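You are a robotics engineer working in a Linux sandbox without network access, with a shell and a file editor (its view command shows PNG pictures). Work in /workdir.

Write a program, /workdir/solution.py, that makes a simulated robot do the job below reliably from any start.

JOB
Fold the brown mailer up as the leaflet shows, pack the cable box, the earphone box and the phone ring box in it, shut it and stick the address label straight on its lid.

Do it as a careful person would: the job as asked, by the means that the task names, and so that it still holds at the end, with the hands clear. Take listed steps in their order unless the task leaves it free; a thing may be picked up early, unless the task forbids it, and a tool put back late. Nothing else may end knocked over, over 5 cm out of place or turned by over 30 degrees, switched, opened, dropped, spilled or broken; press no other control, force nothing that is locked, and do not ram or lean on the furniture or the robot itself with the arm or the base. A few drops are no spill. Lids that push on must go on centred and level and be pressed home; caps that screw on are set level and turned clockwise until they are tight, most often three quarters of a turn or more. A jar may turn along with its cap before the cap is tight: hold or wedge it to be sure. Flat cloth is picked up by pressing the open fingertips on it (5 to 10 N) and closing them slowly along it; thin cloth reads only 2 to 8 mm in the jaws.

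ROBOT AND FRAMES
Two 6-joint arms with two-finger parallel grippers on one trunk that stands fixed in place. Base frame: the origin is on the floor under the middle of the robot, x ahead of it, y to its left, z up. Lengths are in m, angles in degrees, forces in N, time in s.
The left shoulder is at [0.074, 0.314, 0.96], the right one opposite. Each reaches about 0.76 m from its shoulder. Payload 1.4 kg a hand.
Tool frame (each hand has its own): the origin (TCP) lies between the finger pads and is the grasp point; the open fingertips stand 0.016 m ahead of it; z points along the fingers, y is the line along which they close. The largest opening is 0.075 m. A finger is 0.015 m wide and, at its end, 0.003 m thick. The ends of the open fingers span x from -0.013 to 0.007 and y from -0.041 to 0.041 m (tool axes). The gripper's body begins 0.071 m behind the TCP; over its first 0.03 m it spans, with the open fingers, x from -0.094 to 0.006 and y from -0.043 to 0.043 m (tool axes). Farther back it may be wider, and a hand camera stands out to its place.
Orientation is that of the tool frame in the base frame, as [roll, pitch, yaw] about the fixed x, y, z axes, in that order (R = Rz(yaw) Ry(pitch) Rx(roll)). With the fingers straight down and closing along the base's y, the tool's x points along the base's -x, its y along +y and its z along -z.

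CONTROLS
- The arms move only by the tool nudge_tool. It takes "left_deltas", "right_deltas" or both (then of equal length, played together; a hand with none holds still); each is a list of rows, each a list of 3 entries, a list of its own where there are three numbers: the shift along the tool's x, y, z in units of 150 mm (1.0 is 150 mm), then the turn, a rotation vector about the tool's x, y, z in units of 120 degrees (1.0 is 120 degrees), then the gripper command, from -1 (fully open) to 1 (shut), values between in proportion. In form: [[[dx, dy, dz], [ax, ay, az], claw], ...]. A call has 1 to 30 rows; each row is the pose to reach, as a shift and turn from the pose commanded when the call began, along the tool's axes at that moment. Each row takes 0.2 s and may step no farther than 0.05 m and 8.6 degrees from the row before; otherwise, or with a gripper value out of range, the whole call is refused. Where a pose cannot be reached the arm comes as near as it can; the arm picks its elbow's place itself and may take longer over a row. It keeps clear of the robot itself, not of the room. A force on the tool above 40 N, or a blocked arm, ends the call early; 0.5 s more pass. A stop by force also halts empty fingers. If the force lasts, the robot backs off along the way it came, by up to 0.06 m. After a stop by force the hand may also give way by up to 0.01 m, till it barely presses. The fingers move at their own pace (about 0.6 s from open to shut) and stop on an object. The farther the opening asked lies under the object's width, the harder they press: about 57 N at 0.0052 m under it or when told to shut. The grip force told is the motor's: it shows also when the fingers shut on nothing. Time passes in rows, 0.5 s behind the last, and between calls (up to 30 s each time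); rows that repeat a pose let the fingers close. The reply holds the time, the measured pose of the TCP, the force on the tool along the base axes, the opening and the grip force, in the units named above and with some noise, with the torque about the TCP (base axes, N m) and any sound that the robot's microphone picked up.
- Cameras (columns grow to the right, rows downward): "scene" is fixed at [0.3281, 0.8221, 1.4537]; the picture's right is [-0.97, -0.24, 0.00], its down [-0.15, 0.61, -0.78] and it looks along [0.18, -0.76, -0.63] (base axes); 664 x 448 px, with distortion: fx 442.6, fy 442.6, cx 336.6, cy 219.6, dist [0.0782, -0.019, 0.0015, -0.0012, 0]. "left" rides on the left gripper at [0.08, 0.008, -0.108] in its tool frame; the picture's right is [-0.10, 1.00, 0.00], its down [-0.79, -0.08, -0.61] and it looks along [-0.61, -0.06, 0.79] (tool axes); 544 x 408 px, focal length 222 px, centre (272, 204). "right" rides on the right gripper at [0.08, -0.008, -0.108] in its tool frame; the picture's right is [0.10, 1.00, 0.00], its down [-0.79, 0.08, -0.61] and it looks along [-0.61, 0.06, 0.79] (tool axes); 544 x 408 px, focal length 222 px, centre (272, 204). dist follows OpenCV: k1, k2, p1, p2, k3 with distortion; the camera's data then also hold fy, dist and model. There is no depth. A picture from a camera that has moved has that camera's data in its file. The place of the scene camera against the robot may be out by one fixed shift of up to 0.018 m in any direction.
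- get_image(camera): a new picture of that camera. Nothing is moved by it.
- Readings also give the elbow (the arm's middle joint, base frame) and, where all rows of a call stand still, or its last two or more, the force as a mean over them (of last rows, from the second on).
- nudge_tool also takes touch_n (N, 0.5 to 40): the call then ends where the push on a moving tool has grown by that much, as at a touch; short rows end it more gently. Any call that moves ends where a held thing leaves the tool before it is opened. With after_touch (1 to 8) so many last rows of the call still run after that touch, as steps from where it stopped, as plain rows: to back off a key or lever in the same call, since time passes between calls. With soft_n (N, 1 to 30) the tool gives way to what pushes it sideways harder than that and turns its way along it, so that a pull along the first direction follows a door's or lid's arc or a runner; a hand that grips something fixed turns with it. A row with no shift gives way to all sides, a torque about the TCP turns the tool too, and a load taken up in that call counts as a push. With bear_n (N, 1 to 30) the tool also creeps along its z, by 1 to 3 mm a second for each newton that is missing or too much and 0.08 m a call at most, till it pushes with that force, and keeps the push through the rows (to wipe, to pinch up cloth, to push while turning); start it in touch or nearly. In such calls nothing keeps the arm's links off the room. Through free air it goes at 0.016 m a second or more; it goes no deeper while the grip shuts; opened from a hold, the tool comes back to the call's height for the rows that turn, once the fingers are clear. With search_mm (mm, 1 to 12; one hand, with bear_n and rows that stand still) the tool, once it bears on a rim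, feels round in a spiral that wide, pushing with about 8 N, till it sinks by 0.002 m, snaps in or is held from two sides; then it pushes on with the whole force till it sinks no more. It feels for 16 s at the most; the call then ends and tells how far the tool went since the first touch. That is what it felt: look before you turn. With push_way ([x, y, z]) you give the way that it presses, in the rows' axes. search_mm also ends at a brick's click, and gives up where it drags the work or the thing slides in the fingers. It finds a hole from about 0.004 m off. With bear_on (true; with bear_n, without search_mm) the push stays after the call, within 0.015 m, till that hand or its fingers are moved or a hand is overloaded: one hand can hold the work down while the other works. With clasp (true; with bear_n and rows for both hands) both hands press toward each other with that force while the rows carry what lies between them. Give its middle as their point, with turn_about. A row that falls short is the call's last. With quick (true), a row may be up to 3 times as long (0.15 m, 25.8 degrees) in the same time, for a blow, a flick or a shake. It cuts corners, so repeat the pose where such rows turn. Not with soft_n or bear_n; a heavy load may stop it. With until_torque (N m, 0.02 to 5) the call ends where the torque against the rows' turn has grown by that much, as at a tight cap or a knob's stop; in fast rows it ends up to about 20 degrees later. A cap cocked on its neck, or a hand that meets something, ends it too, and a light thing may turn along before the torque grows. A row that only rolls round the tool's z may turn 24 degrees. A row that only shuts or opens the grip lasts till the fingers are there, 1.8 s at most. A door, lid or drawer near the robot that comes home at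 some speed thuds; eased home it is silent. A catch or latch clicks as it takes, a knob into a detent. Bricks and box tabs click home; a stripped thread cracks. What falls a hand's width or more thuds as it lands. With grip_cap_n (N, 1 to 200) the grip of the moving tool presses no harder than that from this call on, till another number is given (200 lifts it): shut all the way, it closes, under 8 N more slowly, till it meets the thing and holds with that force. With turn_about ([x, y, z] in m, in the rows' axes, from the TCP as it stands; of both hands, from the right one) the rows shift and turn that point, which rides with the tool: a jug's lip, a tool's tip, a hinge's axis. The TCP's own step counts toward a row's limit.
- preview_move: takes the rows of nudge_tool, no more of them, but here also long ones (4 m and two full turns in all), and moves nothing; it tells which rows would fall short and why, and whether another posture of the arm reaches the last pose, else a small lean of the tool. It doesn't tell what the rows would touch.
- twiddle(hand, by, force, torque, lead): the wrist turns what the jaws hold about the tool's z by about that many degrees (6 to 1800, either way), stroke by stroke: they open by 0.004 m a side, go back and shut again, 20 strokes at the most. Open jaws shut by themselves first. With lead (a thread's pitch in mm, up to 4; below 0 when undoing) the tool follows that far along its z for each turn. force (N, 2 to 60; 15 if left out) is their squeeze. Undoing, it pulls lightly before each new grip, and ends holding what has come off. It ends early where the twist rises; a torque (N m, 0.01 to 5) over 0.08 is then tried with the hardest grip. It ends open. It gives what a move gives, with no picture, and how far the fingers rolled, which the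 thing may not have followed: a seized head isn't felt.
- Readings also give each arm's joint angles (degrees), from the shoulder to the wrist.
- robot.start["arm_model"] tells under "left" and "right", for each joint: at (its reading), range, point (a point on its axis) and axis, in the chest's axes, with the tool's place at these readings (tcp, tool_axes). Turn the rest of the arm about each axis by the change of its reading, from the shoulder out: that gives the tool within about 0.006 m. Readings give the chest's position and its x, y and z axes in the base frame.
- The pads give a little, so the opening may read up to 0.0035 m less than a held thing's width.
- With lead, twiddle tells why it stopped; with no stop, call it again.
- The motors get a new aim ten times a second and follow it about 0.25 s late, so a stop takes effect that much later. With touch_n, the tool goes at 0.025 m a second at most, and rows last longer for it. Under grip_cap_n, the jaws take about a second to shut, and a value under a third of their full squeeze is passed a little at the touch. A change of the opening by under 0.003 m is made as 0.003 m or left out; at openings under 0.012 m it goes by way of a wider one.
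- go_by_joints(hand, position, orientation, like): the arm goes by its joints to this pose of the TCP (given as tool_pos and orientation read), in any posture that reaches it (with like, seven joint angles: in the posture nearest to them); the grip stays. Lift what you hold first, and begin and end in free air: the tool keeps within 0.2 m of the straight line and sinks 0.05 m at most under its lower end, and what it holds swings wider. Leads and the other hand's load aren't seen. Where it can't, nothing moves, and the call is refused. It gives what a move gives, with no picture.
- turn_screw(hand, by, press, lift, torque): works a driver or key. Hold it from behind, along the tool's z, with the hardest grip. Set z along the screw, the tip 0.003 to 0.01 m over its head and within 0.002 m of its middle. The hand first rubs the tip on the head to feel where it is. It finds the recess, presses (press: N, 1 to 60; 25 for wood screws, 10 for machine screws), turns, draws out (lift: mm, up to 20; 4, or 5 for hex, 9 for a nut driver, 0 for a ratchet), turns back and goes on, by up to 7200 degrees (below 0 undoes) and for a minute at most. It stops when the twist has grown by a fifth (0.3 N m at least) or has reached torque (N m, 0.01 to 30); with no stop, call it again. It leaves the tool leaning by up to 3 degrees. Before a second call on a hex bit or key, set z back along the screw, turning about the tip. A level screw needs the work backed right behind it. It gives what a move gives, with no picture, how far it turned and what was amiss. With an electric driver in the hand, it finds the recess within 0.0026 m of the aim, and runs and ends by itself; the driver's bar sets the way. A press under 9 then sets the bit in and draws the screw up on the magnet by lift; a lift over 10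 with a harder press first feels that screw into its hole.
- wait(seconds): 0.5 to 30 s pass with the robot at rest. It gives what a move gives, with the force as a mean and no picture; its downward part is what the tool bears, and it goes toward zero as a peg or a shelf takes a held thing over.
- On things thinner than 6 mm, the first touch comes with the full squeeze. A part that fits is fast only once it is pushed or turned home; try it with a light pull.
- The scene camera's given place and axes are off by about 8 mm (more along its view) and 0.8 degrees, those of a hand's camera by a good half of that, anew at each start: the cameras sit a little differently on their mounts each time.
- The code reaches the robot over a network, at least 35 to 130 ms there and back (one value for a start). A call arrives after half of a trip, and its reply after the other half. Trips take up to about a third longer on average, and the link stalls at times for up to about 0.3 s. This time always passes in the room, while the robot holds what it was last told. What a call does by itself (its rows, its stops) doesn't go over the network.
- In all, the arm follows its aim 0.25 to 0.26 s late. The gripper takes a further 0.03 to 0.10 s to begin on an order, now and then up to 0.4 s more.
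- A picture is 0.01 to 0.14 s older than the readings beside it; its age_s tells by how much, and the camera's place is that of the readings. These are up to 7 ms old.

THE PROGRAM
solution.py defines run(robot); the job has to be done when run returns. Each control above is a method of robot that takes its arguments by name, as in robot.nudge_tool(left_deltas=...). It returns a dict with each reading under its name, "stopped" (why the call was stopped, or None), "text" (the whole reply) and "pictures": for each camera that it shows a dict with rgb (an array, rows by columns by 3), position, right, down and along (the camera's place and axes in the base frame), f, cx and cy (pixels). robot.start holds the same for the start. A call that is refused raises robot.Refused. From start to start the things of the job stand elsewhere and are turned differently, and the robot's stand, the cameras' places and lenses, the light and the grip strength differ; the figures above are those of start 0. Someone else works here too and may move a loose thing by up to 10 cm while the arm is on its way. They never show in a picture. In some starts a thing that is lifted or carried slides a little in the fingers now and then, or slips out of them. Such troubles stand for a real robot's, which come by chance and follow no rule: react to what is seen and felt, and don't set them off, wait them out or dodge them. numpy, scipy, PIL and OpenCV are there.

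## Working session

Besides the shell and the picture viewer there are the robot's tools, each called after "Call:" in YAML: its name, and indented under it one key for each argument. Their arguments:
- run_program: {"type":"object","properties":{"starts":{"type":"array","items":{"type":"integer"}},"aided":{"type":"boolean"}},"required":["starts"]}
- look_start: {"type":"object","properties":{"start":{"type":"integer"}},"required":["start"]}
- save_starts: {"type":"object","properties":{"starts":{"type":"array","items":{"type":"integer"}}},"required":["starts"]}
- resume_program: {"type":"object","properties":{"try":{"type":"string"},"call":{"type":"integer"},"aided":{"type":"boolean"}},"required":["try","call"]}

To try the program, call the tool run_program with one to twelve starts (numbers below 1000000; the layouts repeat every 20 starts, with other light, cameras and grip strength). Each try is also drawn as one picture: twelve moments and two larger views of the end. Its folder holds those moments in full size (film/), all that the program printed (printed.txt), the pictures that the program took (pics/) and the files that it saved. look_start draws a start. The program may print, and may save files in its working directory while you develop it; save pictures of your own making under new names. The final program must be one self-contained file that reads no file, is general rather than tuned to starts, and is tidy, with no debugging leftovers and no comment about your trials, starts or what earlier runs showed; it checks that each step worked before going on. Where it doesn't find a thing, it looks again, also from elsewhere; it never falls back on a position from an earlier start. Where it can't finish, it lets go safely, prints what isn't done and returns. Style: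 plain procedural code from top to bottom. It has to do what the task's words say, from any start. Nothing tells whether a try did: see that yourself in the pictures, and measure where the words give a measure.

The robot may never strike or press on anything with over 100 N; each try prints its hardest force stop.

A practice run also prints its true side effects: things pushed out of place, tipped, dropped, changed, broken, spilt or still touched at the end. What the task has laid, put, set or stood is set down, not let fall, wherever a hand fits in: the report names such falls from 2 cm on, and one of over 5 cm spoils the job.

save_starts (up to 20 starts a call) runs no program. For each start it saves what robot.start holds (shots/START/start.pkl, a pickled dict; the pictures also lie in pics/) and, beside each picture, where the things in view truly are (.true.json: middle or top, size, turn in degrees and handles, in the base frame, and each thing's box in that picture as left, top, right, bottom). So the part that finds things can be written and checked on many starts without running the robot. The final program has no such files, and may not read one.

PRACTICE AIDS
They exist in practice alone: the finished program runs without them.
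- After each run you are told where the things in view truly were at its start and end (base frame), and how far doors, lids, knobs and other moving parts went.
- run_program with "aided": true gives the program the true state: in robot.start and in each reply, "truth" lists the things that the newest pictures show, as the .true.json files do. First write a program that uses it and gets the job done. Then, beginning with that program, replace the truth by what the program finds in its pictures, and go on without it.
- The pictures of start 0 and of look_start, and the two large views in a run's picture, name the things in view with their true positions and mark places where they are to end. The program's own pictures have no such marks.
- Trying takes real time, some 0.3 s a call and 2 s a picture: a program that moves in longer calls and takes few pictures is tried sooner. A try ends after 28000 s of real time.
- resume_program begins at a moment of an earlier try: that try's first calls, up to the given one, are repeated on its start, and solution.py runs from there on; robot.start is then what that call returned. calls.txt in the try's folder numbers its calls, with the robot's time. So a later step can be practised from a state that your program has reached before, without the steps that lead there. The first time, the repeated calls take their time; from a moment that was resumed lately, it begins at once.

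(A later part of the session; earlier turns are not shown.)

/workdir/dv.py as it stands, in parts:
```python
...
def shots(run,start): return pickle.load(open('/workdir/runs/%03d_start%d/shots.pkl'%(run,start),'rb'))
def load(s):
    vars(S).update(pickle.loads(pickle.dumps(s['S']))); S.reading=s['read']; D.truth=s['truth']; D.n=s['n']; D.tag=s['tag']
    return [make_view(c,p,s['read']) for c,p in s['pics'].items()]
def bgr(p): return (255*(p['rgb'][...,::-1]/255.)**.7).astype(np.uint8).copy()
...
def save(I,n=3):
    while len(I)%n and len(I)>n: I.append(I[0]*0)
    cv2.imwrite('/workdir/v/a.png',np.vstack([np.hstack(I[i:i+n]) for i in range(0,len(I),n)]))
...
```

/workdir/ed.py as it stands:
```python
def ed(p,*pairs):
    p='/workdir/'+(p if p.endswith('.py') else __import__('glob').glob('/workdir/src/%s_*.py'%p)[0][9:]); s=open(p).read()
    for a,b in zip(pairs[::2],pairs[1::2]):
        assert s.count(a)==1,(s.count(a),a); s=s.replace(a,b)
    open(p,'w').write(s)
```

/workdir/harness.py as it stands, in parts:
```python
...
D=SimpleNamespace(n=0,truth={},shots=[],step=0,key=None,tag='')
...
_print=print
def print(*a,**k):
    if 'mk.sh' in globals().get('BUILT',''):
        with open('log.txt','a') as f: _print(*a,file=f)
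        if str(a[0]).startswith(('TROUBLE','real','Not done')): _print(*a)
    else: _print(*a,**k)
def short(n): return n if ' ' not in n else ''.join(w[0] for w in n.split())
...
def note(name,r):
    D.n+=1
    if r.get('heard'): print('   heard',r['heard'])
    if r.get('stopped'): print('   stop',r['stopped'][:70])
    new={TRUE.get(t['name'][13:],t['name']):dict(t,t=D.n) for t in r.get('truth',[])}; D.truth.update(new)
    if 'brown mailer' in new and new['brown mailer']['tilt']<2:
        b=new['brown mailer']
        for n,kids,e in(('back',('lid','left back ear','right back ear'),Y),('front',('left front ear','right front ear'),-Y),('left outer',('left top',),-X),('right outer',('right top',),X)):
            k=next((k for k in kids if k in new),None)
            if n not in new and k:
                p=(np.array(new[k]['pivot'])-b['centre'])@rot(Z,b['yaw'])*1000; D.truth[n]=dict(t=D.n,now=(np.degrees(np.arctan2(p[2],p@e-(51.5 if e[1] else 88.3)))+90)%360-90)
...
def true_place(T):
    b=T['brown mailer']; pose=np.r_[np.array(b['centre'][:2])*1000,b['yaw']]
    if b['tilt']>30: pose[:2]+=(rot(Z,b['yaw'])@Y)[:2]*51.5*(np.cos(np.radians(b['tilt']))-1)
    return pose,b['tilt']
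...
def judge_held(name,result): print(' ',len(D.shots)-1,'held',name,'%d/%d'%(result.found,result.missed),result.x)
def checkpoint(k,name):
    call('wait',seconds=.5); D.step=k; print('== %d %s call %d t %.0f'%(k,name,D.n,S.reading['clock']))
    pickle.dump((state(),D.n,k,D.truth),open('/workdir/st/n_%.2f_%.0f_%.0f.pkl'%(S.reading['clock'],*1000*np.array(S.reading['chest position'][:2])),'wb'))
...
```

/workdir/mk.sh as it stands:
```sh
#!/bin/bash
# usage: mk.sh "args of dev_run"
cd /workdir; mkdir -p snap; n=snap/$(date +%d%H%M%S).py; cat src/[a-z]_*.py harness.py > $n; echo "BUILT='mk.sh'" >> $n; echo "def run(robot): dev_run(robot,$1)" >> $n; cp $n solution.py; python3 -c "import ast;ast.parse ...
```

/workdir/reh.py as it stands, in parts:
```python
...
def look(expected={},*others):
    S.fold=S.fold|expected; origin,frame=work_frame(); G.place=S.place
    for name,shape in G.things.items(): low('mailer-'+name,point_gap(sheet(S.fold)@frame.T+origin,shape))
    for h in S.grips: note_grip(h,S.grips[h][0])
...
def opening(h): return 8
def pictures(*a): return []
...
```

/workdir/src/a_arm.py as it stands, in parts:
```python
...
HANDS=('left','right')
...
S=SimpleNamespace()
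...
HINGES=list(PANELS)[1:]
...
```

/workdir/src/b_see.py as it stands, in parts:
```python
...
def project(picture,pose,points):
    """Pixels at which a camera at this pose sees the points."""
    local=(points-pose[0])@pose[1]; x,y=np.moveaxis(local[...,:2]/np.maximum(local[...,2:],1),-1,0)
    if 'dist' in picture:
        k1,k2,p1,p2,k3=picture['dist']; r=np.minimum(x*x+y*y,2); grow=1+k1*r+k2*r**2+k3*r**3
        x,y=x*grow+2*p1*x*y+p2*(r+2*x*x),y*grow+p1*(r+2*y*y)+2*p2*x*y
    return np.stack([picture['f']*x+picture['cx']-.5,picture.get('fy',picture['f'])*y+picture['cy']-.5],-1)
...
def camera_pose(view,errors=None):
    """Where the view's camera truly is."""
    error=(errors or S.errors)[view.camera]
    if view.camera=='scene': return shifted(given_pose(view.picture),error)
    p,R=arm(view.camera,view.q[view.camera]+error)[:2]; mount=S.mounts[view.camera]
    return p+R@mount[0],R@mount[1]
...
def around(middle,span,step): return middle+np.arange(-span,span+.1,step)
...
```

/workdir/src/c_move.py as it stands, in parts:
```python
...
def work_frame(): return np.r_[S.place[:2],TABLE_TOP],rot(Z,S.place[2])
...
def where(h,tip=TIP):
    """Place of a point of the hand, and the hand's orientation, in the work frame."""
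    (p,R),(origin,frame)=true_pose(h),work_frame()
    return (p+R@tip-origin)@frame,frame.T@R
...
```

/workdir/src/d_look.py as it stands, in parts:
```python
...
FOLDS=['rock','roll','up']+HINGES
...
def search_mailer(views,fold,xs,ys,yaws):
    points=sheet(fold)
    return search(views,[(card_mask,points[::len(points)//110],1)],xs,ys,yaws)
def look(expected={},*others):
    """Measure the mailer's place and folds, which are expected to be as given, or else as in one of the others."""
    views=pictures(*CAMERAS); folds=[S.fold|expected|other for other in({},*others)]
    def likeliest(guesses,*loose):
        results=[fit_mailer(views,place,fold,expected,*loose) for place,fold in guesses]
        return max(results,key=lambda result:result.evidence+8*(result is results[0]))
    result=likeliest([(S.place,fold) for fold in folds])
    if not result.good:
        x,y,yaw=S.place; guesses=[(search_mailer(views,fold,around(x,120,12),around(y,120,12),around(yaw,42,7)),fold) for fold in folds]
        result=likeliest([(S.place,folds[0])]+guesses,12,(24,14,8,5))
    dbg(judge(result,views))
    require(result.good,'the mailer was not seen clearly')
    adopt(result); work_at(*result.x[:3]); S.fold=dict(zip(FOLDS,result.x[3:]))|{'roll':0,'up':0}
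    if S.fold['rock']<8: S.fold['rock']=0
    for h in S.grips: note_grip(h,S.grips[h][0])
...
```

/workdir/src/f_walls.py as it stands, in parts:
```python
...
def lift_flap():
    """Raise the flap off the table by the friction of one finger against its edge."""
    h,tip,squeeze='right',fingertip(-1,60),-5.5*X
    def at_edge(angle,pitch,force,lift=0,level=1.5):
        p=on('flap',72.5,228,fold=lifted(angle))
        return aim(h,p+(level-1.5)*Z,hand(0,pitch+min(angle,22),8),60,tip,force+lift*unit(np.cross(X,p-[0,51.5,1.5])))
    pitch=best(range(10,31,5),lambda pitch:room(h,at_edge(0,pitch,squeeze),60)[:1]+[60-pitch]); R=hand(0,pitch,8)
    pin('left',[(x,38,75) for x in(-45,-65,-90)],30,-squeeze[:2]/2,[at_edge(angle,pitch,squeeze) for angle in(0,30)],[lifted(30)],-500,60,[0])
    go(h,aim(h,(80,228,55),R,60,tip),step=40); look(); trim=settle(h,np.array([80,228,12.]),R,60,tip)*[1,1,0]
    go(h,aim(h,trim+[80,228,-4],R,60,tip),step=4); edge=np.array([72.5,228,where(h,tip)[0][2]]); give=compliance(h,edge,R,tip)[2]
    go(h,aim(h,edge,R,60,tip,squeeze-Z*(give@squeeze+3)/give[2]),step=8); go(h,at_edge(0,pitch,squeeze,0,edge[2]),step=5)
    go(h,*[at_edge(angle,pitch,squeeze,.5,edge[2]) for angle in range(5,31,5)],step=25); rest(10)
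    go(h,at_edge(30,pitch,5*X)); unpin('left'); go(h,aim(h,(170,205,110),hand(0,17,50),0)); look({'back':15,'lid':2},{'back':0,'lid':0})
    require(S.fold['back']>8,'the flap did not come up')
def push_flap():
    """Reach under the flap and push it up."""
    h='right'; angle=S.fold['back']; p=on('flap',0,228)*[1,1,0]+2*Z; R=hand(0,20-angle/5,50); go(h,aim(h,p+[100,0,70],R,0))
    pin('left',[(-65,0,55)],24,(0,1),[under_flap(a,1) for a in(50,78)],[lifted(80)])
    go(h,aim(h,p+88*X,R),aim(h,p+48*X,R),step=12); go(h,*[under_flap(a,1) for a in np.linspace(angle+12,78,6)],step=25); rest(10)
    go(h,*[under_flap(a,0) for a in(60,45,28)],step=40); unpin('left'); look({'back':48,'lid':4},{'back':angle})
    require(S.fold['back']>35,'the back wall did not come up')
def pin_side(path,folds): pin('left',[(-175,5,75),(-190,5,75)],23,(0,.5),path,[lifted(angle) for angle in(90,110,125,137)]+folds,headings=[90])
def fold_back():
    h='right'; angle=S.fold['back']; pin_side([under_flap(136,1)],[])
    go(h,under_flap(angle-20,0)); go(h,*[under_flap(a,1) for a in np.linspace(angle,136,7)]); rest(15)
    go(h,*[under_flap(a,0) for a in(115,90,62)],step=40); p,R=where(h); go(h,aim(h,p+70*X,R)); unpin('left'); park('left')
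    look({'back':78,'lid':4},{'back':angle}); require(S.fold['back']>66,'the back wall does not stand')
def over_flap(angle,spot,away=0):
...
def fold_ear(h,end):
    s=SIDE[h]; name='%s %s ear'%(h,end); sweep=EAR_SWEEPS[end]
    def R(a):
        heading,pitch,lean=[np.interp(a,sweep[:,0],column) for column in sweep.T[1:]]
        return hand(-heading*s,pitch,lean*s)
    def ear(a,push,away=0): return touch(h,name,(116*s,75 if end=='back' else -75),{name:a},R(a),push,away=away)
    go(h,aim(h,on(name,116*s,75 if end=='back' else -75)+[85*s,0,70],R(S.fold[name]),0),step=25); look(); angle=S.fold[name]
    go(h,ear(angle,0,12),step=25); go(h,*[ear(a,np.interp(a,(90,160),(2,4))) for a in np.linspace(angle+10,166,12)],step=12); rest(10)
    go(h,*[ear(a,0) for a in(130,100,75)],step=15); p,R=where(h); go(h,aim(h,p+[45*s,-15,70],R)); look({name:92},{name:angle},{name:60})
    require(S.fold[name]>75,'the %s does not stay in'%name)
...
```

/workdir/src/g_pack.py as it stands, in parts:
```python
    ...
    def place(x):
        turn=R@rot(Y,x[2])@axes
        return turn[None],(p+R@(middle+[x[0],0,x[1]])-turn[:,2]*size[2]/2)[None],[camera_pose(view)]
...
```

Call:
run_program:
  starts: [10,14,0,8]
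  aided: true

```text
start 10: the program ran to its end; ended at 135 s after 135 calls; force stops 1, the hardest at 40 N; side effects: ob box is still touched; ob box flap is still touched; picture: runs/086_start10/film.png
truly, at the start (base frame, m): brown mailer middle [0.42, -0.037, 0.751], turned -96.0 degrees; cable box middle [0.519, 0.364, 0.762], turned 41.0 degrees; brown mailer inside top [0.424, -0.037, 0.753], turned -96.0 degrees; earphone box middle [0.568, 0.303, 0.762], turned 33.0 degrees; phone ring box middle [0.616, 0.242, 0.762], turned 44.0 degrees; address label middle [0.511, -0.415, 0.825], turned -90.0 degrees; brown mailer right front ear middle [0.33, -0.135, 0.751], turned to -0.0 degrees (shut 90.0, open 0.0); brown mailer front wall middle [0.34, -0.028, 0.751], turned to 0.0 degrees (shut 90.0, open 0.0); brown mailer right outer wall middle [0.407, -0.153, 0.751], turned to -0.0 degrees (shut 90.0, open 0.0); brown mailer right wall top middle [0.404, -0.185, 0.751], turned to -0.0 degrees (shut 90.0, open 0.0); brown mailer right inner wall middle [0.4, -0.217, 0.751], turned to -0.0 degrees (shut 90.0, open 0.0); brown mailer left front ear middle [0.353, 0.079, 0.751], turned to -0.0 degrees (shut 90.0, open 0.0); brown mailer right back ear middle [0.487, -0.152, 0.751], turned to 0.0 degrees (shut 90.0, open 0.0); brown mailer back wall middle [0.5, -0.045, 0.751], turned to -0.0 degrees (shut 90.0, open 0.0); brown mailer left outer wall middle [0.433, 0.08, 0.751], turned to -0.0 degrees (shut 90.0, open 0.0); brown mailer left wall top middle [0.436, 0.112, 0.751], turned to -0.0 degrees (shut 90.0, open 0.0)
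truly, at the end (base frame, m): brown mailer middle [0.315, 0.01, 0.756], turned -105.0 degrees; cable box middle [0.519, 0.364, 0.762], turned 41.0 degrees; brown mailer inside top [0.318, 0.009, 0.758], turned -105.0 degrees; earphone box middle [0.568, 0.303, 0.762], turned 33.0 degrees; phone ring box middle [0.616, 0.242, 0.762], turned 44.0 degrees; address label middle [0.511, -0.415, 0.825], turned -90.0 degrees; brown mailer tuck flap middle [0.435, -0.015, 0.926], turned to 0.6 degrees (shut 90.0, open 0.0); brown mailer left outer wall middle [0.344, 0.124, 0.753], turned to 2.5 degrees (shut 90.0, open 0.0); brown mailer left back ear middle [0.404, 0.099, 0.778], turned to -1.4 degrees (shut 90.0, open 0.0); brown mailer back wall middle [0.377, -0.005, 0.784], turned to 61.8 degrees (shut 90.0, open 0.0); brown mailer right lid wing middle [0.383, -0.106, 0.86], turned to 0.0 degrees (shut 90.0, open 0.0); brown mailer left wall top middle [0.352, 0.155, 0.753], turned to 0.3 degrees (shut 90.0, open 0.0); brown mailer lid middle [0.408, -0.011, 0.856], turned to 4.8 degrees (shut 90.0, open 0.0); brown mailer left front ear middle [0.265, 0.134, 0.75], turned to 0.0 degrees (shut 90.0, open 0.0); brown mailer front wall middle [0.237, 0.03, 0.753], turned to -0.0 degrees (shut 90.0, open 0.0); brown mailer left inner wall middle [0.36, 0.185, 0.754], turned to 0.0 degrees (shut 90.0, open 0.0)
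truly, parts that move: brown mailer right front ear turns from 90 (shut) to 0 (open) degrees: -0 at the start, -0 to -0 on the way, 0 at the end; brown mailer front wall turns from 90 (shut) to 0 (open) degrees: 0 at the start, 0 to 0 on the way, -0 at the end; brown mailer right outer wall turns from 90 (shut) to 0 (open) degrees: -0 at the start, -0 to -0 on the way, 0 at the end; brown mailer right wall top turns from 90 (shut) to 0 (open) degrees: -0 at the start, -0 to -0 on the way, -0 at the end; brown mailer right inner wall turns from 90 (shut) to 0 (open) degrees: -0 at the start, -0 to -0 on the way, -0 at the end; brown mailer left front ear turns from 90 (shut) to 0 (open) degrees: -0 at the start, -0 to -0 on the way, 0 at the end; brown mailer right back ear turns from 90 (shut) to 0 (open) degrees: 0 at the start, 0 to 0 on the way, 0 at the end; brown mailer back wall turns from 90 (shut) to 0 (open) degrees: -0 at the start, -0 to 75.7 on the way, 61.8 at the end
TROUBLE 4 a move was stopped: stopped in row 3 (left hand): the force on the tool passed its limit at 40 N (the readings are from after the stop); the commanded pose is now the measured one ['push_flap', 'go', 'move', 'require']
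real 238 s, began 04:54:45

start 14: the program ran to its end; ended at 114 s after 137 calls; force stops 1, the hardest at 40 N; side effects: ob box back is still touched; ob box flap is still touched; picture: runs/086_start14/film.png
truly, at the start (base frame, m): brown mailer middle [0.242, -0.047, 0.751], turned -73.0 degrees; cable box middle [0.473, 0.324, 0.762], turned -73.0 degrees; brown mailer inside top [0.246, -0.046, 0.753], turned -73.0 degrees; earphone box middle [0.397, 0.305, 0.762], turned -81.0 degrees; phone ring box middle [0.321, 0.286, 0.762], turned -70.0 degrees; address label middle [0.361, -0.365, 0.825], turned -90.0 degrees; brown mailer back wall middle [0.319, -0.024, 0.751], turned to -0.0 degrees (shut 90.0, open 0.0); brown mailer front wall middle [0.165, -0.07, 0.751], turned to 0.0 degrees (shut 90.0, open 0.0); brown mailer right back ear middle [0.349, -0.127, 0.751], turned to 0.0 degrees (shut 90.0, open 0.0); brown mailer right outer wall middle [0.276, -0.159, 0.751], turned to -0.0 degrees (shut 90.0, open 0.0); brown mailer left back ear middle [0.287, 0.079, 0.751], turned to 0.0 degrees (shut 90.0, open 0.0); brown mailer left outer wall middle [0.208, 0.066, 0.751], turned to -0.0 degrees (shut 90.0, open 0.0); brown mailer lid middle [0.395, -0.001, 0.751], turned to -0.0 degrees (shut 90.0, open 0.0); brown mailer right wall top middle [0.285, -0.19, 0.751], turned to -0.0 degrees (shut 90.0, open 0.0); brown mailer right front ear middle [0.197, -0.173, 0.751], turned to -0.0 degrees (shut 90.0, open 0.0); brown mailer left front ear middle [0.136, 0.033, 0.751], turned to -0.0 degrees (shut 90.0, open 0.0)
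truly, at the end (base frame, m): brown mailer middle [0.241, -0.017, 0.758], turned -101.0 degrees; cable box middle [0.473, 0.324, 0.762], turned -73.0 degrees; brown mailer inside top [0.245, -0.018, 0.759], turned -101.0 degrees; earphone box middle [0.397, 0.305, 0.762], turned -81.0 degrees; phone ring box middle [0.321, 0.286, 0.762], turned -70.0 degrees; address label middle [0.361, -0.365, 0.825], turned -90.0 degrees; brown mailer tuck flap middle [0.367, -0.031, 0.925], turned to 1.4 degrees (shut 90.0, open 0.0); brown mailer left outer wall middle [0.263, 0.098, 0.752], turned to 3.3 degrees (shut 90.0, open 0.0); brown mailer left back ear middle [0.326, 0.077, 0.775], turned to -1.7 degrees (shut 90.0, open 0.0); brown mailer back wall middle [0.306, -0.028, 0.784], turned to 59.7 degrees (shut 90.0, open 0.0); brown mailer right lid wing middle [0.321, -0.126, 0.861], turned to 0.0 degrees (shut 90.0, open 0.0); brown mailer left wall top middle [0.269, 0.13, 0.752], turned to 0.6 degrees (shut 90.0, open 0.0); brown mailer lid middle [0.339, -0.03, 0.855], turned to 7.9 degrees (shut 90.0, open 0.0); brown mailer left front ear middle [0.184, 0.103, 0.752], turned to 3.0 degrees (shut 90.0, open 0.0); brown mailer left lid wing middle [0.358, 0.066, 0.849], turned to 0.0 degrees (shut 90.0, open 0.0); brown mailer front wall middle [0.163, -0.002, 0.757], turned to 0.8 degrees (shut 90.0, open 0.0)
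truly, parts that move: brown mailer back wall turns from 90 (shut) to 0 (open) degrees: -0 at the start, -0 to 76.4 on the way, 59.7 at the end; brown mailer front wall turns from 90 (shut) to 0 (open) degrees: 0 at the start, 0 to 0.8 on the way, 0.8 at the end; brown mailer right back ear turns from 90 (shut) to 0 (open) degrees: 0 at the start, 0 to 0 on the way, 0 at the end; brown mailer right outer wall turns from 90 (shut) to 0 (open) degrees: -0 at the start, -0 to -0 on the way, 0 at the end; brown mailer left back ear turns from 90 (shut) to 0 (open) degrees: 0 at the start, -1.7 to 0 on the way, -1.7 at the end; brown mailer left outer wall turns from 90 (shut) to 0 (open) degrees: -0 at the start, -0 to 3.3 on the way, 3.3 at the end; brown mailer lid turns from 90 (shut) to 0 (open) degrees: -0 at the start, -1.9 to 11.6 on the way, 7.9 at the end; brown mailer right wall top turns from 90 (shut) to 0 (open) degrees: -0 at the start, -0 to -0 on the way, 0 at the end
TROUBLE 4 a move was stopped: stopped in row 2 (left hand): the force on the tool passed its limit at 40 N (the readings are from after the stop); the commanded pose is now the measured one ['push_flap', 'go', 'move', 'require']
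real 207 s, began 04:54:47

start 0: the program ran to its end; ended at 319 s after 261 calls; force stops 0; side effects: ob box front is still touched; picture: runs/086_start0/film.png
truly, at the start (base frame, m): brown mailer middle [0.441, 0.009, 0.751], turned -123.0 degrees; cable box middle [0.463, 0.318, 0.762], turned 149.0 degrees; brown mailer inside top [0.445, 0.007, 0.753], turned -123.0 degrees; earphone box middle [0.507, 0.383, 0.762], turned 141.0 degrees; phone ring box middle [0.55, 0.448, 0.762], turned 152.0 degrees; address label middle [0.511, -0.315, 0.825], turned -90.0 degrees; brown mailer right front ear middle [0.317, -0.038, 0.751], turned to -0.0 degrees (shut 90.0, open 0.0); brown mailer right outer wall middle [0.378, -0.09, 0.751], turned to -0.0 degrees (shut 90.0, open 0.0); brown mailer right wall top middle [0.36, -0.117, 0.751], turned to -0.0 degrees (shut 90.0, open 0.0); brown mailer right inner wall middle [0.343, -0.143, 0.751], turned to 0.0 degrees (shut 90.0, open 0.0); brown mailer front wall middle [0.374, 0.052, 0.751], turned to 0.0 degrees (shut 90.0, open 0.0); brown mailer right back ear middle [0.45, -0.124, 0.751], turned to 0.0 degrees (shut 90.0, open 0.0); brown mailer back wall middle [0.509, -0.035, 0.751], turned to -0.0 degrees (shut 90.0, open 0.0); brown mailer left front ear middle [0.433, 0.142, 0.751], turned to -0.0 degrees (shut 90.0, open 0.0); brown mailer left outer wall middle [0.505, 0.108, 0.751], turned to -0.0 degrees (shut 90.0, open 0.0); brown mailer right lid wing middle [0.522, -0.16, 0.751], turned to 0.0 degrees (shut 90.0, open 0.0)
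truly, at the end (base frame, m): brown mailer middle [0.416, -0.101, 0.752], turned -96.0 degrees; cable box middle [0.463, 0.318, 0.762], turned 149.0 degrees; brown mailer inside top [0.42, -0.101, 0.753], turned -96.0 degrees; earphone box middle [0.507, 0.383, 0.762], turned 141.0 degrees; phone ring box middle [0.55, 0.448, 0.762], turned 152.0 degrees; address label middle [0.511, -0.315, 0.825], turned -90.0 degrees; brown mailer front wall middle [0.36, -0.095, 0.78], turned to 80.6 degrees (shut 90.0, open 0.0); brown mailer right front ear middle [0.349, -0.201, 0.78], turned to 0.0 degrees (shut 90.0, open 0.0); brown mailer left front ear middle [0.372, 0.012, 0.779], turned to -1.4 degrees (shut 90.0, open 0.0); brown mailer left wall top middle [0.433, 0.048, 0.752], turned to 1.3 degrees (shut 90.0, open 0.0); brown mailer left inner wall middle [0.436, 0.079, 0.752], turned to 0.1 degrees (shut 90.0, open 0.0); brown mailer right outer wall middle [0.403, -0.218, 0.753], turned to 0.5 degrees (shut 90.0, open 0.0); brown mailer left outer wall middle [0.429, 0.016, 0.752], turned to 0.2 degrees (shut 90.0, open 0.0); brown mailer left lid wing middle [0.498, -0.011, 0.858], turned to 0.1 degrees (shut 90.0, open 0.0); brown mailer left back ear middle [0.46, -0.025, 0.783], turned to 103.1 degrees (shut 90.0, open 0.0); brown mailer back wall middle [0.473, -0.107, 0.78], turned to 78.7 degrees (shut 90.0, open 0.0)
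truly, parts that move: brown mailer right front ear turns from 90 (shut) to 0 (open) degrees: -0 at the start, -0 to -0 on the way, 0 at the end; brown mailer right outer wall turns from 90 (shut) to 0 (open) degrees: -0 at the start, -0 to 0.9 on the way, 0.5 at the end; brown mailer right wall top turns from 90 (shut) to 0 (open) degrees: -0 at the start, -0 to -0 on the way, 0 at the end; brown mailer right inner wall turns from 90 (shut) to 0 (open) degrees: 0 at the start, 0 to 0 on the way, -0 at the end; brown mailer front wall turns from 90 (shut) to 0 (open) degrees: 0 at the start, 0 to 98.7 on the way, 80.6 at the end; brown mailer right back ear turns from 90 (shut) to 0 (open) degrees: 0 at the start, -77.5 to 0.9 on the way, -44.3 at the end; brown mailer back wall turns from 90 (shut) to 0 (open) degrees: -0 at the start, -0 to 162.2 on the way, 78.7 at the end; brown mailer left front ear turns from 90 (shut) to 0 (open) degrees: -0 at the start, -1.4 to -0 on the way, -1.4 at the end
TROUBLE 8 the mailer was not seen clearly ['fold_ears', 'fold_ear', 'look', 'require']
real 638 s, began 04:54:48

start 8: the program ran to its end; ended at 303 s after 261 calls; force stops 0; side effects: ob box front is still touched; picture: runs/086_start8/film.png
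truly, at the start (base frame, m): brown mailer middle [0.29, 0.091, 0.751], turned -91.0 degrees; cable box middle [0.415, 0.383, 0.762], turned 149.0 degrees; brown mailer inside top [0.294, 0.091, 0.753], turned -91.0 degrees; earphone box middle [0.458, 0.447, 0.762], turned 141.0 degrees; phone ring box middle [0.502, 0.512, 0.762], turned 152.0 degrees; address label middle [0.411, -0.265, 0.825], turned -90.0 degrees; brown mailer front wall middle [0.21, 0.092, 0.751], turned to -0.0 degrees (shut 90.0, open 0.0); brown mailer right outer wall middle [0.288, -0.027, 0.751], turned to -0.0 degrees (shut 90.0, open 0.0); brown mailer right front ear middle [0.21, -0.016, 0.751], turned to -0.0 degrees (shut 90.0, open 0.0); brown mailer back wall middle [0.371, 0.09, 0.751], turned to -0.0 degrees (shut 90.0, open 0.0); brown mailer right wall top middle [0.288, -0.059, 0.751], turned to -0.0 degrees (shut 90.0, open 0.0); brown mailer right back ear middle [0.368, -0.018, 0.751], turned to 0.0 degrees (shut 90.0, open 0.0); brown mailer right inner wall middle [0.288, -0.091, 0.751], turned to -0.0 degrees (shut 90.0, open 0.0); brown mailer left front ear middle [0.212, 0.199, 0.751], turned to -0.0 degrees (shut 90.0, open 0.0); brown mailer left outer wall middle [0.292, 0.208, 0.751], turned to -0.0 degrees (shut 90.0, open 0.0); brown mailer left back ear middle [0.37, 0.197, 0.751], turned to 0.0 degrees (shut 90.0, open 0.0)
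truly, at the end (base frame, m): brown mailer middle [0.386, -0.048, 0.752], turned -101.0 degrees; cable box middle [0.415, 0.383, 0.762], turned 149.0 degrees; brown mailer inside top [0.39, -0.049, 0.753], turned -101.0 degrees; earphone box middle [0.458, 0.447, 0.762], turned 141.0 degrees; phone ring box middle [0.502, 0.512, 0.762], turned 152.0 degrees; address label middle [0.411, -0.265, 0.825], turned -90.0 degrees; brown mailer front wall middle [0.332, -0.037, 0.78], turned to 81.3 degrees (shut 90.0, open 0.0); brown mailer right front ear middle [0.31, -0.142, 0.779], turned to -1.0 degrees (shut 90.0, open 0.0); brown mailer left front ear middle [0.353, 0.068, 0.779], turned to -1.4 degrees (shut 90.0, open 0.0); brown mailer left wall top middle [0.416, 0.099, 0.752], turned to 1.2 degrees (shut 90.0, open 0.0); brown mailer left inner wall middle [0.422, 0.13, 0.753], turned to 0.5 degrees (shut 90.0, open 0.0); brown mailer left lid wing middle [0.474, 0.034, 0.858], turned to 0.3 degrees (shut 90.0, open 0.0); brown mailer right outer wall middle [0.363, -0.163, 0.752], turned to 0.9 degrees (shut 90.0, open 0.0); brown mailer left outer wall middle [0.41, 0.067, 0.752], turned to 0.1 degrees (shut 90.0, open 0.0); brown mailer left back ear middle [0.436, 0.023, 0.782], turned to 103.1 degrees (shut 90.0, open 0.0); brown mailer back wall middle [0.442, -0.059, 0.78], turned to 80.0 degrees (shut 90.0, open 0.0)
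truly, parts that move: brown mailer front wall turns from 90 (shut) to 0 (open) degrees: -0 at the start, -1.8 to 129.8 on the way, 81.3 at the end; brown mailer right outer wall turns from 90 (shut) to 0 (open) degrees: -0 at the start, -0.3 to 4.3 on the way, 0.9 at the end; brown mailer right front ear turns from 90 (shut) to 0 (open) degrees: -0 at the start, -5.7 to -0 on the way, -1 at the end; brown mailer back wall turns from 90 (shut) to 0 (open) degrees: -0 at the start, -0 to 162.2 on the way, 80 at the end; brown mailer right wall top turns from 90 (shut) to 0 (open) degrees: -0 at the start, -0 to 0.2 on the way, 0.2 at the end; brown mailer right back ear turns from 90 (shut) to 0 (open) degrees: 0 at the start, -77.4 to 0.9 on the way, -44.2 at the end; brown mailer right inner wall turns from 90 (shut) to 0 (open) degrees: -0 at the start, -0.2 to -0 on the way, -0.2 at the end; brown mailer left front ear turns from 90 (shut) to 0 (open) degrees: -0 at the start, -1.9 to 2.8 on the way, -1.4 at the end
TROUBLE 8 the mailer was not seen clearly ['fold_ears', 'fold_ear', 'look', 'require']
real 620 s, began 04:54:45
```

```bash
cd /workdir; for k in 0 8 10 14; do echo "-- $k"; sed -n '/== 2/,$p' runs/086_start$k/log.txt | cut -c1-170; done
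```

```text
-- 0
== 2 square_up call 46 t 23
  9 drag<square_up 192/1 [ 441    9 -123] e [-3  0  0] 
  10 drag<square_up 202/4 [347  10 -95] e [-5 -1  0] 
  11 drag<square_up 193/5 [347  10 -95] e [-4 -1  0] 
  12 drag<square_up 201/4 [341   4 -92] e [-4 -1  0] 
== 3 lift_flap call 81 t 66
  13 lift_flap<dev_run 156/1 [341   4 -92] e [-5 -1  0] 
  14 lift_flap<dev_run 166/6 [341   5 -92] e [-5 -1  0] back=9(+1) lfe=0(+4) 
== 4 push_flap call 115 t 103
  15 push_flap<dev_run 146/5 [345   6 -90] e [-5 -1  0] back=41(-1) 
== 5 fold_back call 136 t 134
  16 fold_back<dev_run 150/4 [345   6 -90] e [-5  0  0] back=78(-0) 
== 6 fold_front call 159 t 171
  17 rock<fold_front 197/4 [349   6 -90] e [-6  1  0] tilt=71(-1) front=-0(+7) back=70(+1) rt=-0(-6) 
  18 take_wall<fold_front 164/1 [349   6 -90] e [-5  1  0] tilt=71(-0) rt=-0(-6) 
  19 fold_front<dev_run 111/8 [397 -95 -99] e [-4 -1  0] front=96(+4) 
== 7 press_walls call 186 t 199
  20 press_walls<dev_run 134/5 [397 -95 -99] e [-5  0  1] front=56(+0) 
  21 press_back<press_wal 100/16 [ 395  -95 -100] e [-6  0  1] front=47(+4) back=100(-0) lbe=-44(-5) rbe=-44(-0) 
  22 press_walls<dev_run 162/4 [411 -98 -95] e [-6  0  0] front=56(-1) 
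== 8 fold_ears left call 230 t 286
  23 take_wall<steady 181/7 [411 -98 -95] e [-5  1  0] 
  24 fold_ear<fold_ears 124/3 [413 -95 -95] e [-5  1  1] front=81(-1) rt=0(-4) 
  25 fold_ear<fold_ears 63/44 [ 416 -101  -96] e [-6  0  0] back=79(+17) lbe=103(-9) rt=0(-4) BAD
TROUBLE 8 the mailer was not seen clearly ['fold_ears', 'fold_ear', 'look', 'require']
real 638 s, began 04:54:48
-- 8
== 2 square_up call 46 t 23
  9 drag<square_up 162/3 [290  91 -91] e [-5  9  2] 
  10 drag<square_up 172/6 [326  44 -94] e [-4 10  2] 
  11 drag<square_up 160/4 [326  44 -94] e [-4 10  2] 
  12 drag<square_up 166/4 [327  37 -93] e [-4 10  2] 
== 3 lift_flap call 81 t 57
  13 lift_flap<dev_run 150/4 [327  37 -93] e [-5 10  2] 
  14 lift_flap<dev_run 172/7 [327  37 -93] e [-5 11  2] back=8(+0) 
== 4 push_flap call 115 t 93
  15 push_flap<dev_run 133/30 [329  38 -92] e [-6 12  3] back=39(+0) 
== 5 fold_back call 136 t 123
  16 fold_back<dev_run 245/6 [329  38 -92] e [-5 13  3] back=78(-0) 
== 6 fold_front call 159 t 158
  17 rock<fold_front 247/8 [333  38 -92] e [-5 12  3] tilt=71(+2) front=0(-8) ri=-0(+5) 
  18 take_wall<fold_front 193/16 [333  38 -92] e [-6 12  3] tilt=71(+2) front=0(-7) back=71(+4) ri=-0(+4) 
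  19 fold_front<dev_run 156/5 [ 384  -46 -101] e [-1 15  3] tilt=3(-2) front=94(+1) ri=-0(+5) 
== 7 press_walls call 186 t 186
  20 press_walls<dev_run 176/9 [ 384  -46 -101] e [-2 14  3] front=55(+1) ro=0(-6) 
  21 press_back<press_wal 176/7 [ 382  -45 -101] e [-3 13  2] front=49(+1) back=99(+0) lbe=-44(+0) rbe=-44(+2) 
  22 press_walls<dev_run 176/2 [ 384  -46 -101] e [-3 14  3] front=77(+0) 
== 8 fold_ears left call 230 t 271
  23 take_wall<steady 180/4 [ 384  -46 -101] e [-3 15  3] ri=-0(+6) 
  24 fold_ear<fold_ears 173/4 [ 384  -46 -101] e [-3 15  3] front=82(-0) 
  25 fold_ear<fold_ears 113/34 [ 386  -48 -101] e [-1 12  4] back=80(+3) lbe=103(-148) BAD
TROUBLE 8 the mailer was not seen clearly ['fold_ears', 'fold_ear', 'look', 'require']
real 620 s, began 04:54:45
-- 10
== 2 square_up call 46 t 24
  9 drag<square_up 201/4 [420 -37 -96] e [ 6 -2  0] 
  10 drag<square_up 225/8 [345  -4 -93] e [ 4 -2  0] 
  11 drag<square_up 195/8 [345  -4 -93] e [ 4 -1  0] 
  12 drag<square_up 200/8 [336  -1 -90] e [ 4 -2 -1] rt=-0(-4) ri=-0(+4) 
== 3 lift_flap call 81 t 69
  13 lift_flap<dev_run 129/2 [336  -1 -91] e [ 3 -1  0] 
  14 lift_flap<dev_run 166/4 [336  -1 -90] e [ 4 -2 -1] back=8(+1) 
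== 4 push_flap call 117 t 108
   stop stopped in row 3 (left hand): the force on the tool passed its limit a
TROUBLE 4 a move was stopped: stopped in row 3 (left hand): the force on the tool passed its limit at 40 N (the readings are from after the stop); the commanded pose is n
real 238 s, began 04:54:45
-- 14
== 2 square_up call 50 t 25
  10 drag<square_up 156/4 [242 -47 -73] e [-4  3  1] 
  11 drag<square_up 190/3 [275 -30 -89] e [-4  4  2] 
  12 drag<square_up 178/5 [275 -30 -89] e [-4  4  2] 
  13 drag<square_up 182/0 [275 -30 -89] e [-4  5  2] 
== 3 lift_flap call 85 t 53
  14 lift_flap<dev_run 124/0 [275 -30 -89] e [-5  5  2] 
  15 lift_flap<dev_run 163/1 [275 -29 -89] e [-4  4  2] back=9(+0) 
== 4 push_flap call 119 t 88
   stop stopped in row 2 (left hand): the force on the tool passed its limit a
TROUBLE 4 a move was stopped: stopped in row 2 (left hand): the force on the tool passed its limit at 40 N (the readings are from after the stop); the commanded pose is n
real 207 s, began 04:54:47
```

```bash
cd /workdir; grep -l "lbe" runs/*/printed.txt | tail -8; for f in $(grep -l "^lbe" runs/*/printed.txt | tail -2); do echo $f; grep -A4 "^lbe" $f | cut -c1-150; done; grep -h -B1 -A3 "^up r" $(grep -l "== before tucklift" runs/*/printed.txt | tail -2) | head -12| cut -c1-150;  grep -h -B3 -A1 "^held r" $(grep -l "== before tuckpush" runs/*/printed.txt | tail -1) | head -8| cut -c1-150; sed -n 112,135p runs/086_start10/calls.txt | cut -c1-120
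cat > g5.py <<'E'
from dv import *
I=[]
for a in sys.argv[1:]:
    r,k,i=map(int,a.split(':')); s=shots(r,k)[i]
    for c,p in s['pics'].items():
        im=bgr(p)
        if c=='scene':
            v=[x for x in load(s) if x.camera=='scene'][0]; m=project(p,camera_pose(v),np.r_[S.place[:2],800]); im=cv2.resize(cv2.getRectSubPix(im,(300,225),tuple(m)),(544,408),interpolation=cv2.INTER_CUBIC)
        I.append(cv2.resize(im,(480,360),interpolation=cv2.INTER_AREA))
save(I)
E
python3 g5.py 86:10:-1 86:8:25
```

```text
runs/054_start10/printed.txt
runs/056_start10/printed.txt
runs/057_start10/printed.txt
runs/058_start10/printed.txt
runs/059_start10/printed.txt
runs/060_start10/printed.txt
runs/061_start10/printed.txt
runs/063_start10/printed.txt
runs/051_start10/printed.txt
lbe l -50 61 41 F -1 -2 0 w0.0 | 1 5 2 -89 0 | bw=56 fw=82 lbe=153 lfe=101
off l -145 22 100 F -1 -1 0 w0.0 | 1 5 1 -89 0 | bw=60 fw=82 lbe=91 lfe=101
nudged l -103 31 129 F -1 5 1 w0.0 | 1 4 7 -89 6 | bw=93 fw=88 lbe=91 lfe=101? lid=8 lwing=10
off l -170 103 134 F 1 0 0 w0.0 | 1 4 1 -89 0 | bw=78 fw=82 lbe=91? lfe=101
== before leftcrease call 114
runs/058_start10/printed.txt
lbe l -51 57 46 F 0 -1 0 w0.0 | 3 1 3 -87 1 | bw=74 fw=83 lbe=172 rbe=-44?
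off l -145 5 90 F 1 0 0 w0.0 | 3 2 2 -87 0 | bw=79 fw=82 lbe=103 rbe=-44?
lfe l -68 -32 28 F -4 3 3 w0.0 | 4 3 2 -87 0 | bw=79 fw=81 lbe=103 lfe=156 rbe=-40?
off l -141 -41 98 F 0 0 -1 w0.0 | 4 2 1 -87 0 | bw=80 fw=81 lbe=103? lfe=94 rbe=-40?
== before crease left call 135
catch r 55 230 3 F 5 -4 1 w60.2 | -2 1 2 -90 0 |
up r 31 186 129 F -1 1 0 w59.9 | -2 1 1 -89 0 | bw=5
off r 116 176 114 F 0 0 0 w59.9 | 0 0 1 -89 0 | bw=5
== before tuckpush call 29
in r 66 231 2 F 3 -3 2 w0.0 | 0 0 2 -89 0 | bw=5
--
catch r 67 227 3 F 3 3 -1 w60.2 | 0 0 1 -92 0 |
up r 67 195 103 F 4 2 -1 w60.2 | 0 1 1 -92 0 | bw=28 lid=11
off r 106 189 100 F 0 0 0 w59.9 | 0 0 2 -92 0 | bw=9 lid=-2
== before tuckpush call 30
  best pin ((-80, -10, 50), 90, 5, 0) [159. 106.  28. 132.   9.]
  best pin ((-65, 0, 55), 90, 35, 0) [159.  87. 116.  62.  20.]
pin [-0.  0. 13.] [-3. -4.  2.] l -75 -7 0 F 0 1 22 w54.6 | 0 0 1 -92 0 | bw=9 lid=-2
in r 55 228 3 F 1 -4 1 w0.0 | 0 0 1 -91 0 | bw=8 lid=-2
held r 49 87 168 F 0 3 -2 w0.0 | -1 0 6 -91 3 | bw=75 lbe=-4 lid=9 low=4
off r 50 230 42 F -1 0 -1 w0.0 | 0 0 1 -91 0 | bw=39 fw=2
== before backfold call 44
  best pin ((-190, 10), 90, 35, 0) [133. 112. 208.  62.  67.]
pin [ 1.  0. 15.] [-3. -5.  0.] l -197 2 1 F 1 3 18 w74.5 | 1 0 2 -91 0 | bw=39 fw=-2
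112 103.2 s preview_move
113 105.5 s nudge_tool
114 105.7 s get_image
115 105.8 s get_image
116 105.9 s get_image
117 107.5 s wait
118 107.5 s preview_move
119 108.8 s nudge_tool
120 108.9 s preview_move
121 112.7 s nudge_tool
122 112.8 s preview_move
123 114.7 s nudge_tool
124 114.8 s preview_move
125 116.8 s nudge_tool
126 116.9 s preview_move
127 119.5 s nudge_tool
128 119.7 s preview_move
129 122.7 s nudge_tool
130 133.3 s wait
131 133.4 s preview_move
132 134.4 s nudge_tool
133 134.5 s get_image
134 134.6 s get_image
135 134.7 s get_image
```

View /workdir/v/a.png

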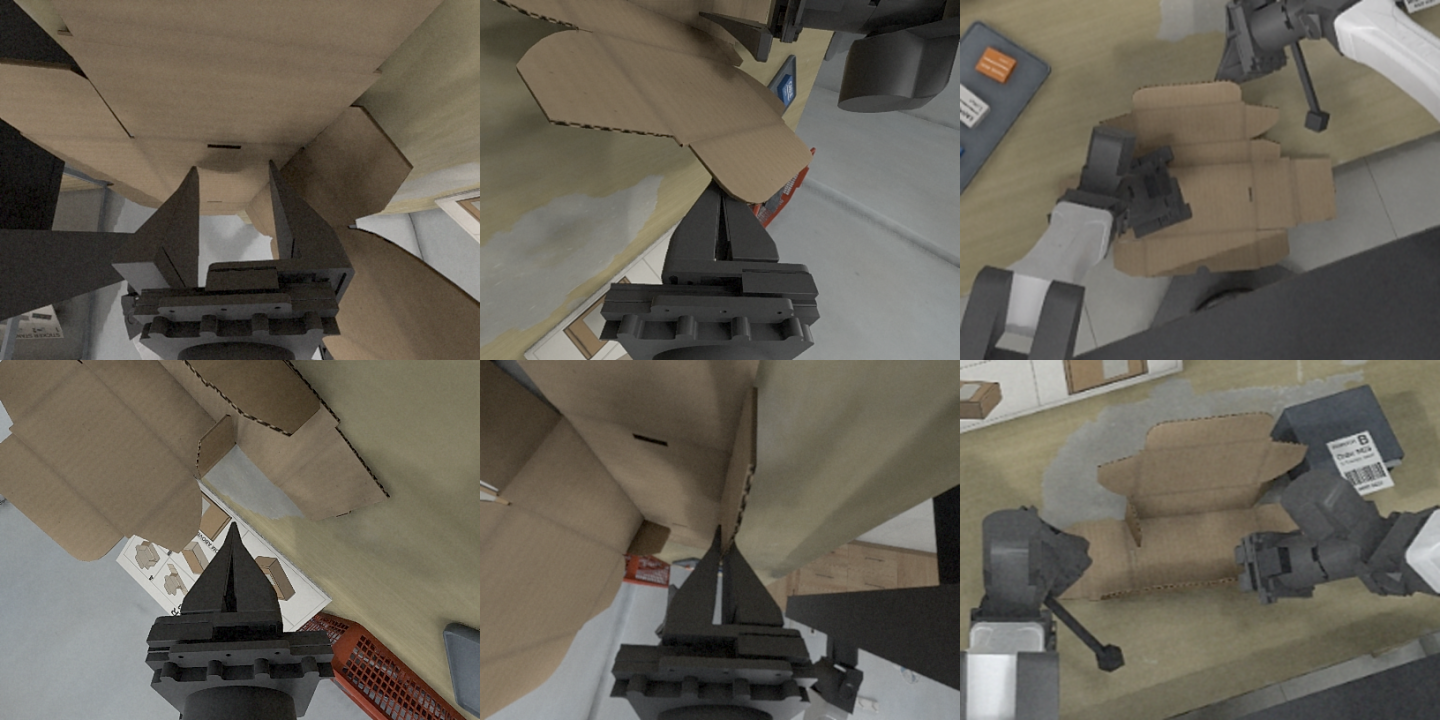

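```bash
cd /workdir; python3 - <<'E'
from ed import ed
ed('harness.py',"    if r.get('heard')","""    if name in('nudge_tool','wait'):
        f=sys._getframe(2)
        while f.f_code.co_name in('go','move','rest','settle','_rest'): f=f.f_back
        T=getattr(D,'trace',None)
        if T is None: T=D.trace=open('trace.txt','w',1)
        try: _print(D.n,'%s:%d'%(f.f_code.co_name,f.f_lineno),*['%s %s F%s w%.1f'%(h[0],where(h)[0].round().astype(int),(np.array(r[h+'_ft_force'])@work_frame()[1]).round().astype(int),opening(h)) for h in HANDS],file=T)
        except Exception: pass
    if r.get('heard')""","def checkpoint(","""def peek(tag=''):
    views=pictures('scene'); T=D.truth
    if 'brown mailer' in T:
        pose,tilt=true_place(T); print('   peek',len(D.shots)-1,tag,pose.round().astype(int),'z%.0f tilt %.0f'%(T['brown mailer']['centre'][2]*1000,tilt),*['%s=%.0f'%(short(k),T[k]['now']) for k in HINGES if k in T and T[k]['t']==D.n and abs(T[k]['now']-S.fold[k])>4])
_rest=rest
def rest(t):
    _rest(t)
    if t>=4 and 'brown mailer' in D.truth: peek(sys._getframe(1).f_code.co_name)
def checkpoint(""")
ed('f',"look({'back':15,'lid':2},{'back':0,'lid':0})","look({'back':9,'lid':0},{'back':0})","S.fold['back']>8,","S.fold['back']>5,","look({'back':48,'lid':4},{'back':angle})","look({'back':40},{'back':angle})","S.fold['back']>35,","S.fold['back']>28,","look({'back':78,'lid':4},","look({'back':78},",
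"look({name:92},{name:angle},{name:60})","look({name:100,'back':80},{name:angle,'back':S.fold['back']},{name:60})")
ed('d','''        x,y,yaw=S.place; guesses=[(search_mailer(views,fold,around(x,120,12),around(y,120,12),around(yaw,42,7)),fold) for fold in folds]
        result=likeliest([(S.place,folds[0])]+guesses,12,(24,14,8,5))
''','''        x,y,yaw=S.place; guesses=[(search_mailer(views,fold,around(x,120,12),around(y,120,12),around(yaw,42,7)),fold) for fold in folds]
        result=likeliest([(S.place,folds[0])]+guesses,12,(24,14,8,5))
        for name in('back','lid','front',*expected):
            fold=dict(zip(FOLDS,result.x[3:]))
            if not result.good: result=likeliest([(result.x[:3],fold|{name:fold[name]+turn}) for turn in(0,-12,12,-24,24)])
''')
E
./mk.sh 4
```

```text
(no output)
```

Call:
resume_program:
  try: "086_start10"
  call: 117
  aided: true

```text
start 10: the program ran to its end; ended at 141 s after 23 calls; force stops 0; side effects: none; picture: runs/087_start10/film.png
truly, at the start (base frame, m): brown mailer middle [0.42, -0.037, 0.751], turned -96.0 degrees; cable box middle [0.519, 0.364, 0.762], turned 41.0 degrees; brown mailer inside top [0.424, -0.037, 0.753], turned -96.0 degrees; earphone box middle [0.568, 0.303, 0.762], turned 33.0 degrees; phone ring box middle [0.616, 0.242, 0.762], turned 44.0 degrees; address label middle [0.511, -0.415, 0.825], turned -90.0 degrees; brown mailer right front ear middle [0.33, -0.135, 0.751], turned to -0.0 degrees (shut 90.0, open 0.0); brown mailer front wall middle [0.34, -0.028, 0.751], turned to 0.0 degrees (shut 90.0, open 0.0); brown mailer right outer wall middle [0.407, -0.153, 0.751], turned to -0.0 degrees (shut 90.0, open 0.0); brown mailer right wall top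 middle [0.404, -0.185, 0.751], turned to -0.0 degrees (shut 90.0, open 0.0); brown mailer right inner wall middle [0.4, -0.217, 0.751], turned to -0.0 degrees (shut 90.0, open 0.0); brown mailer left front ear middle [0.353, 0.079, 0.751], turned to -0.0 degrees (shut 90.0, open 0.0); brown mailer right back ear middle [0.487, -0.152, 0.751], turned to 0.0 degrees (shut 90.0, open 0.0); brown mailer back wall middle [0.5, -0.045, 0.751], turned to -0.0 degrees (shut 90.0, open 0.0); brown mailer left outer wall middle [0.433, 0.08, 0.751], turned to -0.0 degrees (shut 90.0, open 0.0); brown mailer left wall top middle [0.436, 0.112, 0.751], turned to -0.0 degrees (shut 90.0, open 0.0)
truly, at the end (base frame, m): brown mailer middle [0.337, -0.001, 0.751], turned -90.0 degrees; cable box middle [0.519, 0.364, 0.762], turned 41.0 degrees; brown mailer inside top [0.341, -0.001, 0.753], turned -90.0 degrees; earphone box middle [0.568, 0.303, 0.762], turned 33.0 degrees; phone ring box middle [0.616, 0.242, 0.762], turned 44.0 degrees; address label middle [0.511, -0.415, 0.825], turned -90.0 degrees; brown mailer left outer wall middle [0.336, 0.117, 0.752], turned to 0.8 degrees (shut 90.0, open 0.0); brown mailer left wall top middle [0.336, 0.149, 0.752], turned to 0.3 degrees (shut 90.0, open 0.0); brown mailer tuck flap middle [0.529, 0.0, 0.868], turned to 0.4 degrees (shut 90.0, open 0.0); brown mailer right lid wing middle [0.473, -0.098, 0.82], turned to 0.0 degrees (shut 90.0, open 0.0); brown mailer left back ear middle [0.409, 0.107, 0.768], turned to -1.4 degrees (shut 90.0, open 0.0); brown mailer lid middle [0.472, 0.0, 0.82], turned to 0.9 degrees (shut 90.0, open 0.0); brown mailer left inner wall middle [0.336, 0.181, 0.753], turned to 0.0 degrees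 (shut 90.0, open 0.0); brown mailer left front ear middle [0.257, 0.106, 0.751], turned to 0.0 degrees (shut 90.0, open 0.0); brown mailer left lid wing middle [0.471, 0.098, 0.82], turned to 0.0 degrees (shut 90.0, open 0.0); brown mailer back wall middle [0.411, 0.0, 0.77], turned to 39.0 degrees (shut 90.0, open 0.0)
truly, parts that move: brown mailer right front ear turns from 90 (shut) to 0 (open) degrees: -0 at the start, -0 to -0 on the way, 0 at the end; brown mailer front wall turns from 90 (shut) to 0 (open) degrees: 0 at the start, 0 to 0 on the way, -0 at the end; brown mailer right outer wall turns from 90 (shut) to 0 (open) degrees: -0 at the start, -0 to -0 on the way, 0 at the end; brown mailer right wall top turns from 90 (shut) to 0 (open) degrees: -0 at the start, -0 to -0 on the way, -0 at the end; brown mailer right inner wall turns from 90 (shut) to 0 (open) degrees: -0 at the start, -0 to -0 on the way, -0 at the end; brown mailer left front ear turns from 90 (shut) to 0 (open) degrees: -0 at the start, -0 to -0 on the way, 0 at the end; brown mailer right back ear turns from 90 (shut) to 0 (open) degrees: 0 at the start, 0 to 0 on the way, 0 at the end; brown mailer back wall turns from 90 (shut) to 0 (open) degrees: -0 at the start, -0 to 75.9 on the way, 39 at the end
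real 58 s, began 05:10:31
```

```bash
cd /workdir; cat runs/087_start10/log.txt runs/087_start10/trace.txt; python3 - <<'E'
from dv import *
for k in(10,14):
    s=shots(86,k)[-1]; load(s); print(where('left')[0],s['read']['left_ft_force'],where('left')[1]@Z,where('right')[0])
E
```

```text
resumed /workdir/st/n_107.50_0_0.pkl
== 4 push_flap call 118 t 108
   peek 0 push_flap [337  -1 -90] z755 tilt 3 back=76 lid=9
  1 push_flap<dev_run 166/7 [337  -1 -90] e [ 4 -1  0] back=39(+0) 
== 5 end call 140 t 141
real 58 s, began 05:10:31
118 checkpoint:976 l [-92  15  76] F[0 1 0] w74.8 r [168 204 114] F[0 1 1] w0.0
120 push_flap:635 l [-91  15  76] F[ 0  0 -1] w74.8 r [102 225  76] F[ 0 -2  0] w0.0
122 pin:528 l [-63   1  18] F[ 0 -1  1] w54.6 r [102 225  76] F[-1 -1  1] w0.0
124 pin:528 l [-68  -3   6] F[-1 -1  6] w54.6 r [102 226  76] F[-1  0  0] w0.0
126 pin:529 l [-72  -8   2] F[ 0  0 22] w54.6 r [102 226  76] F[0 0 1] w0.0
128 push_flap:637 l [-73  -8   2] F[ 2  1 22] w54.6 r [ 56 227   3] F[ 2 -1  1] w0.0
130 push_flap:637 l [-73  -8   3] F[ 1  0 24] w54.6 r [ 50  86 165] F[ 1  5 -3] w0.0
131 push_flap:637 l [-73  -8   3] F[-1 -1 24] w54.6 r [ 50  86 165] F[ 0  2 -1] w0.0
134 push_flap:638 l [-73  -8   2] F[ 0  0 23] w54.6 r [ 44 231  35] F[ 0 -4  3] w0.0
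136 unpin:531 l [-102   -7   77] F[0 0 0] w54.6 r [ 45 232  36] F[1 0 1] w0.0
140 checkpoint:976 l [-102   -6   77] F[0 0 0] w54.6 r [ 49 229  35] F[ 0 -1  1] w0.0
[-62.   -0.3   9.9] [0.0, -0.1, 0.7] [ 0.6 -0.  -0.8] [ 51.8 100.6 157.6]
[-59.4  -1.8  11.3] [-1.1, 0.6, 0.2] [ 0.6 -0.  -0.8] [ 51.2  93.3 164.5]
```

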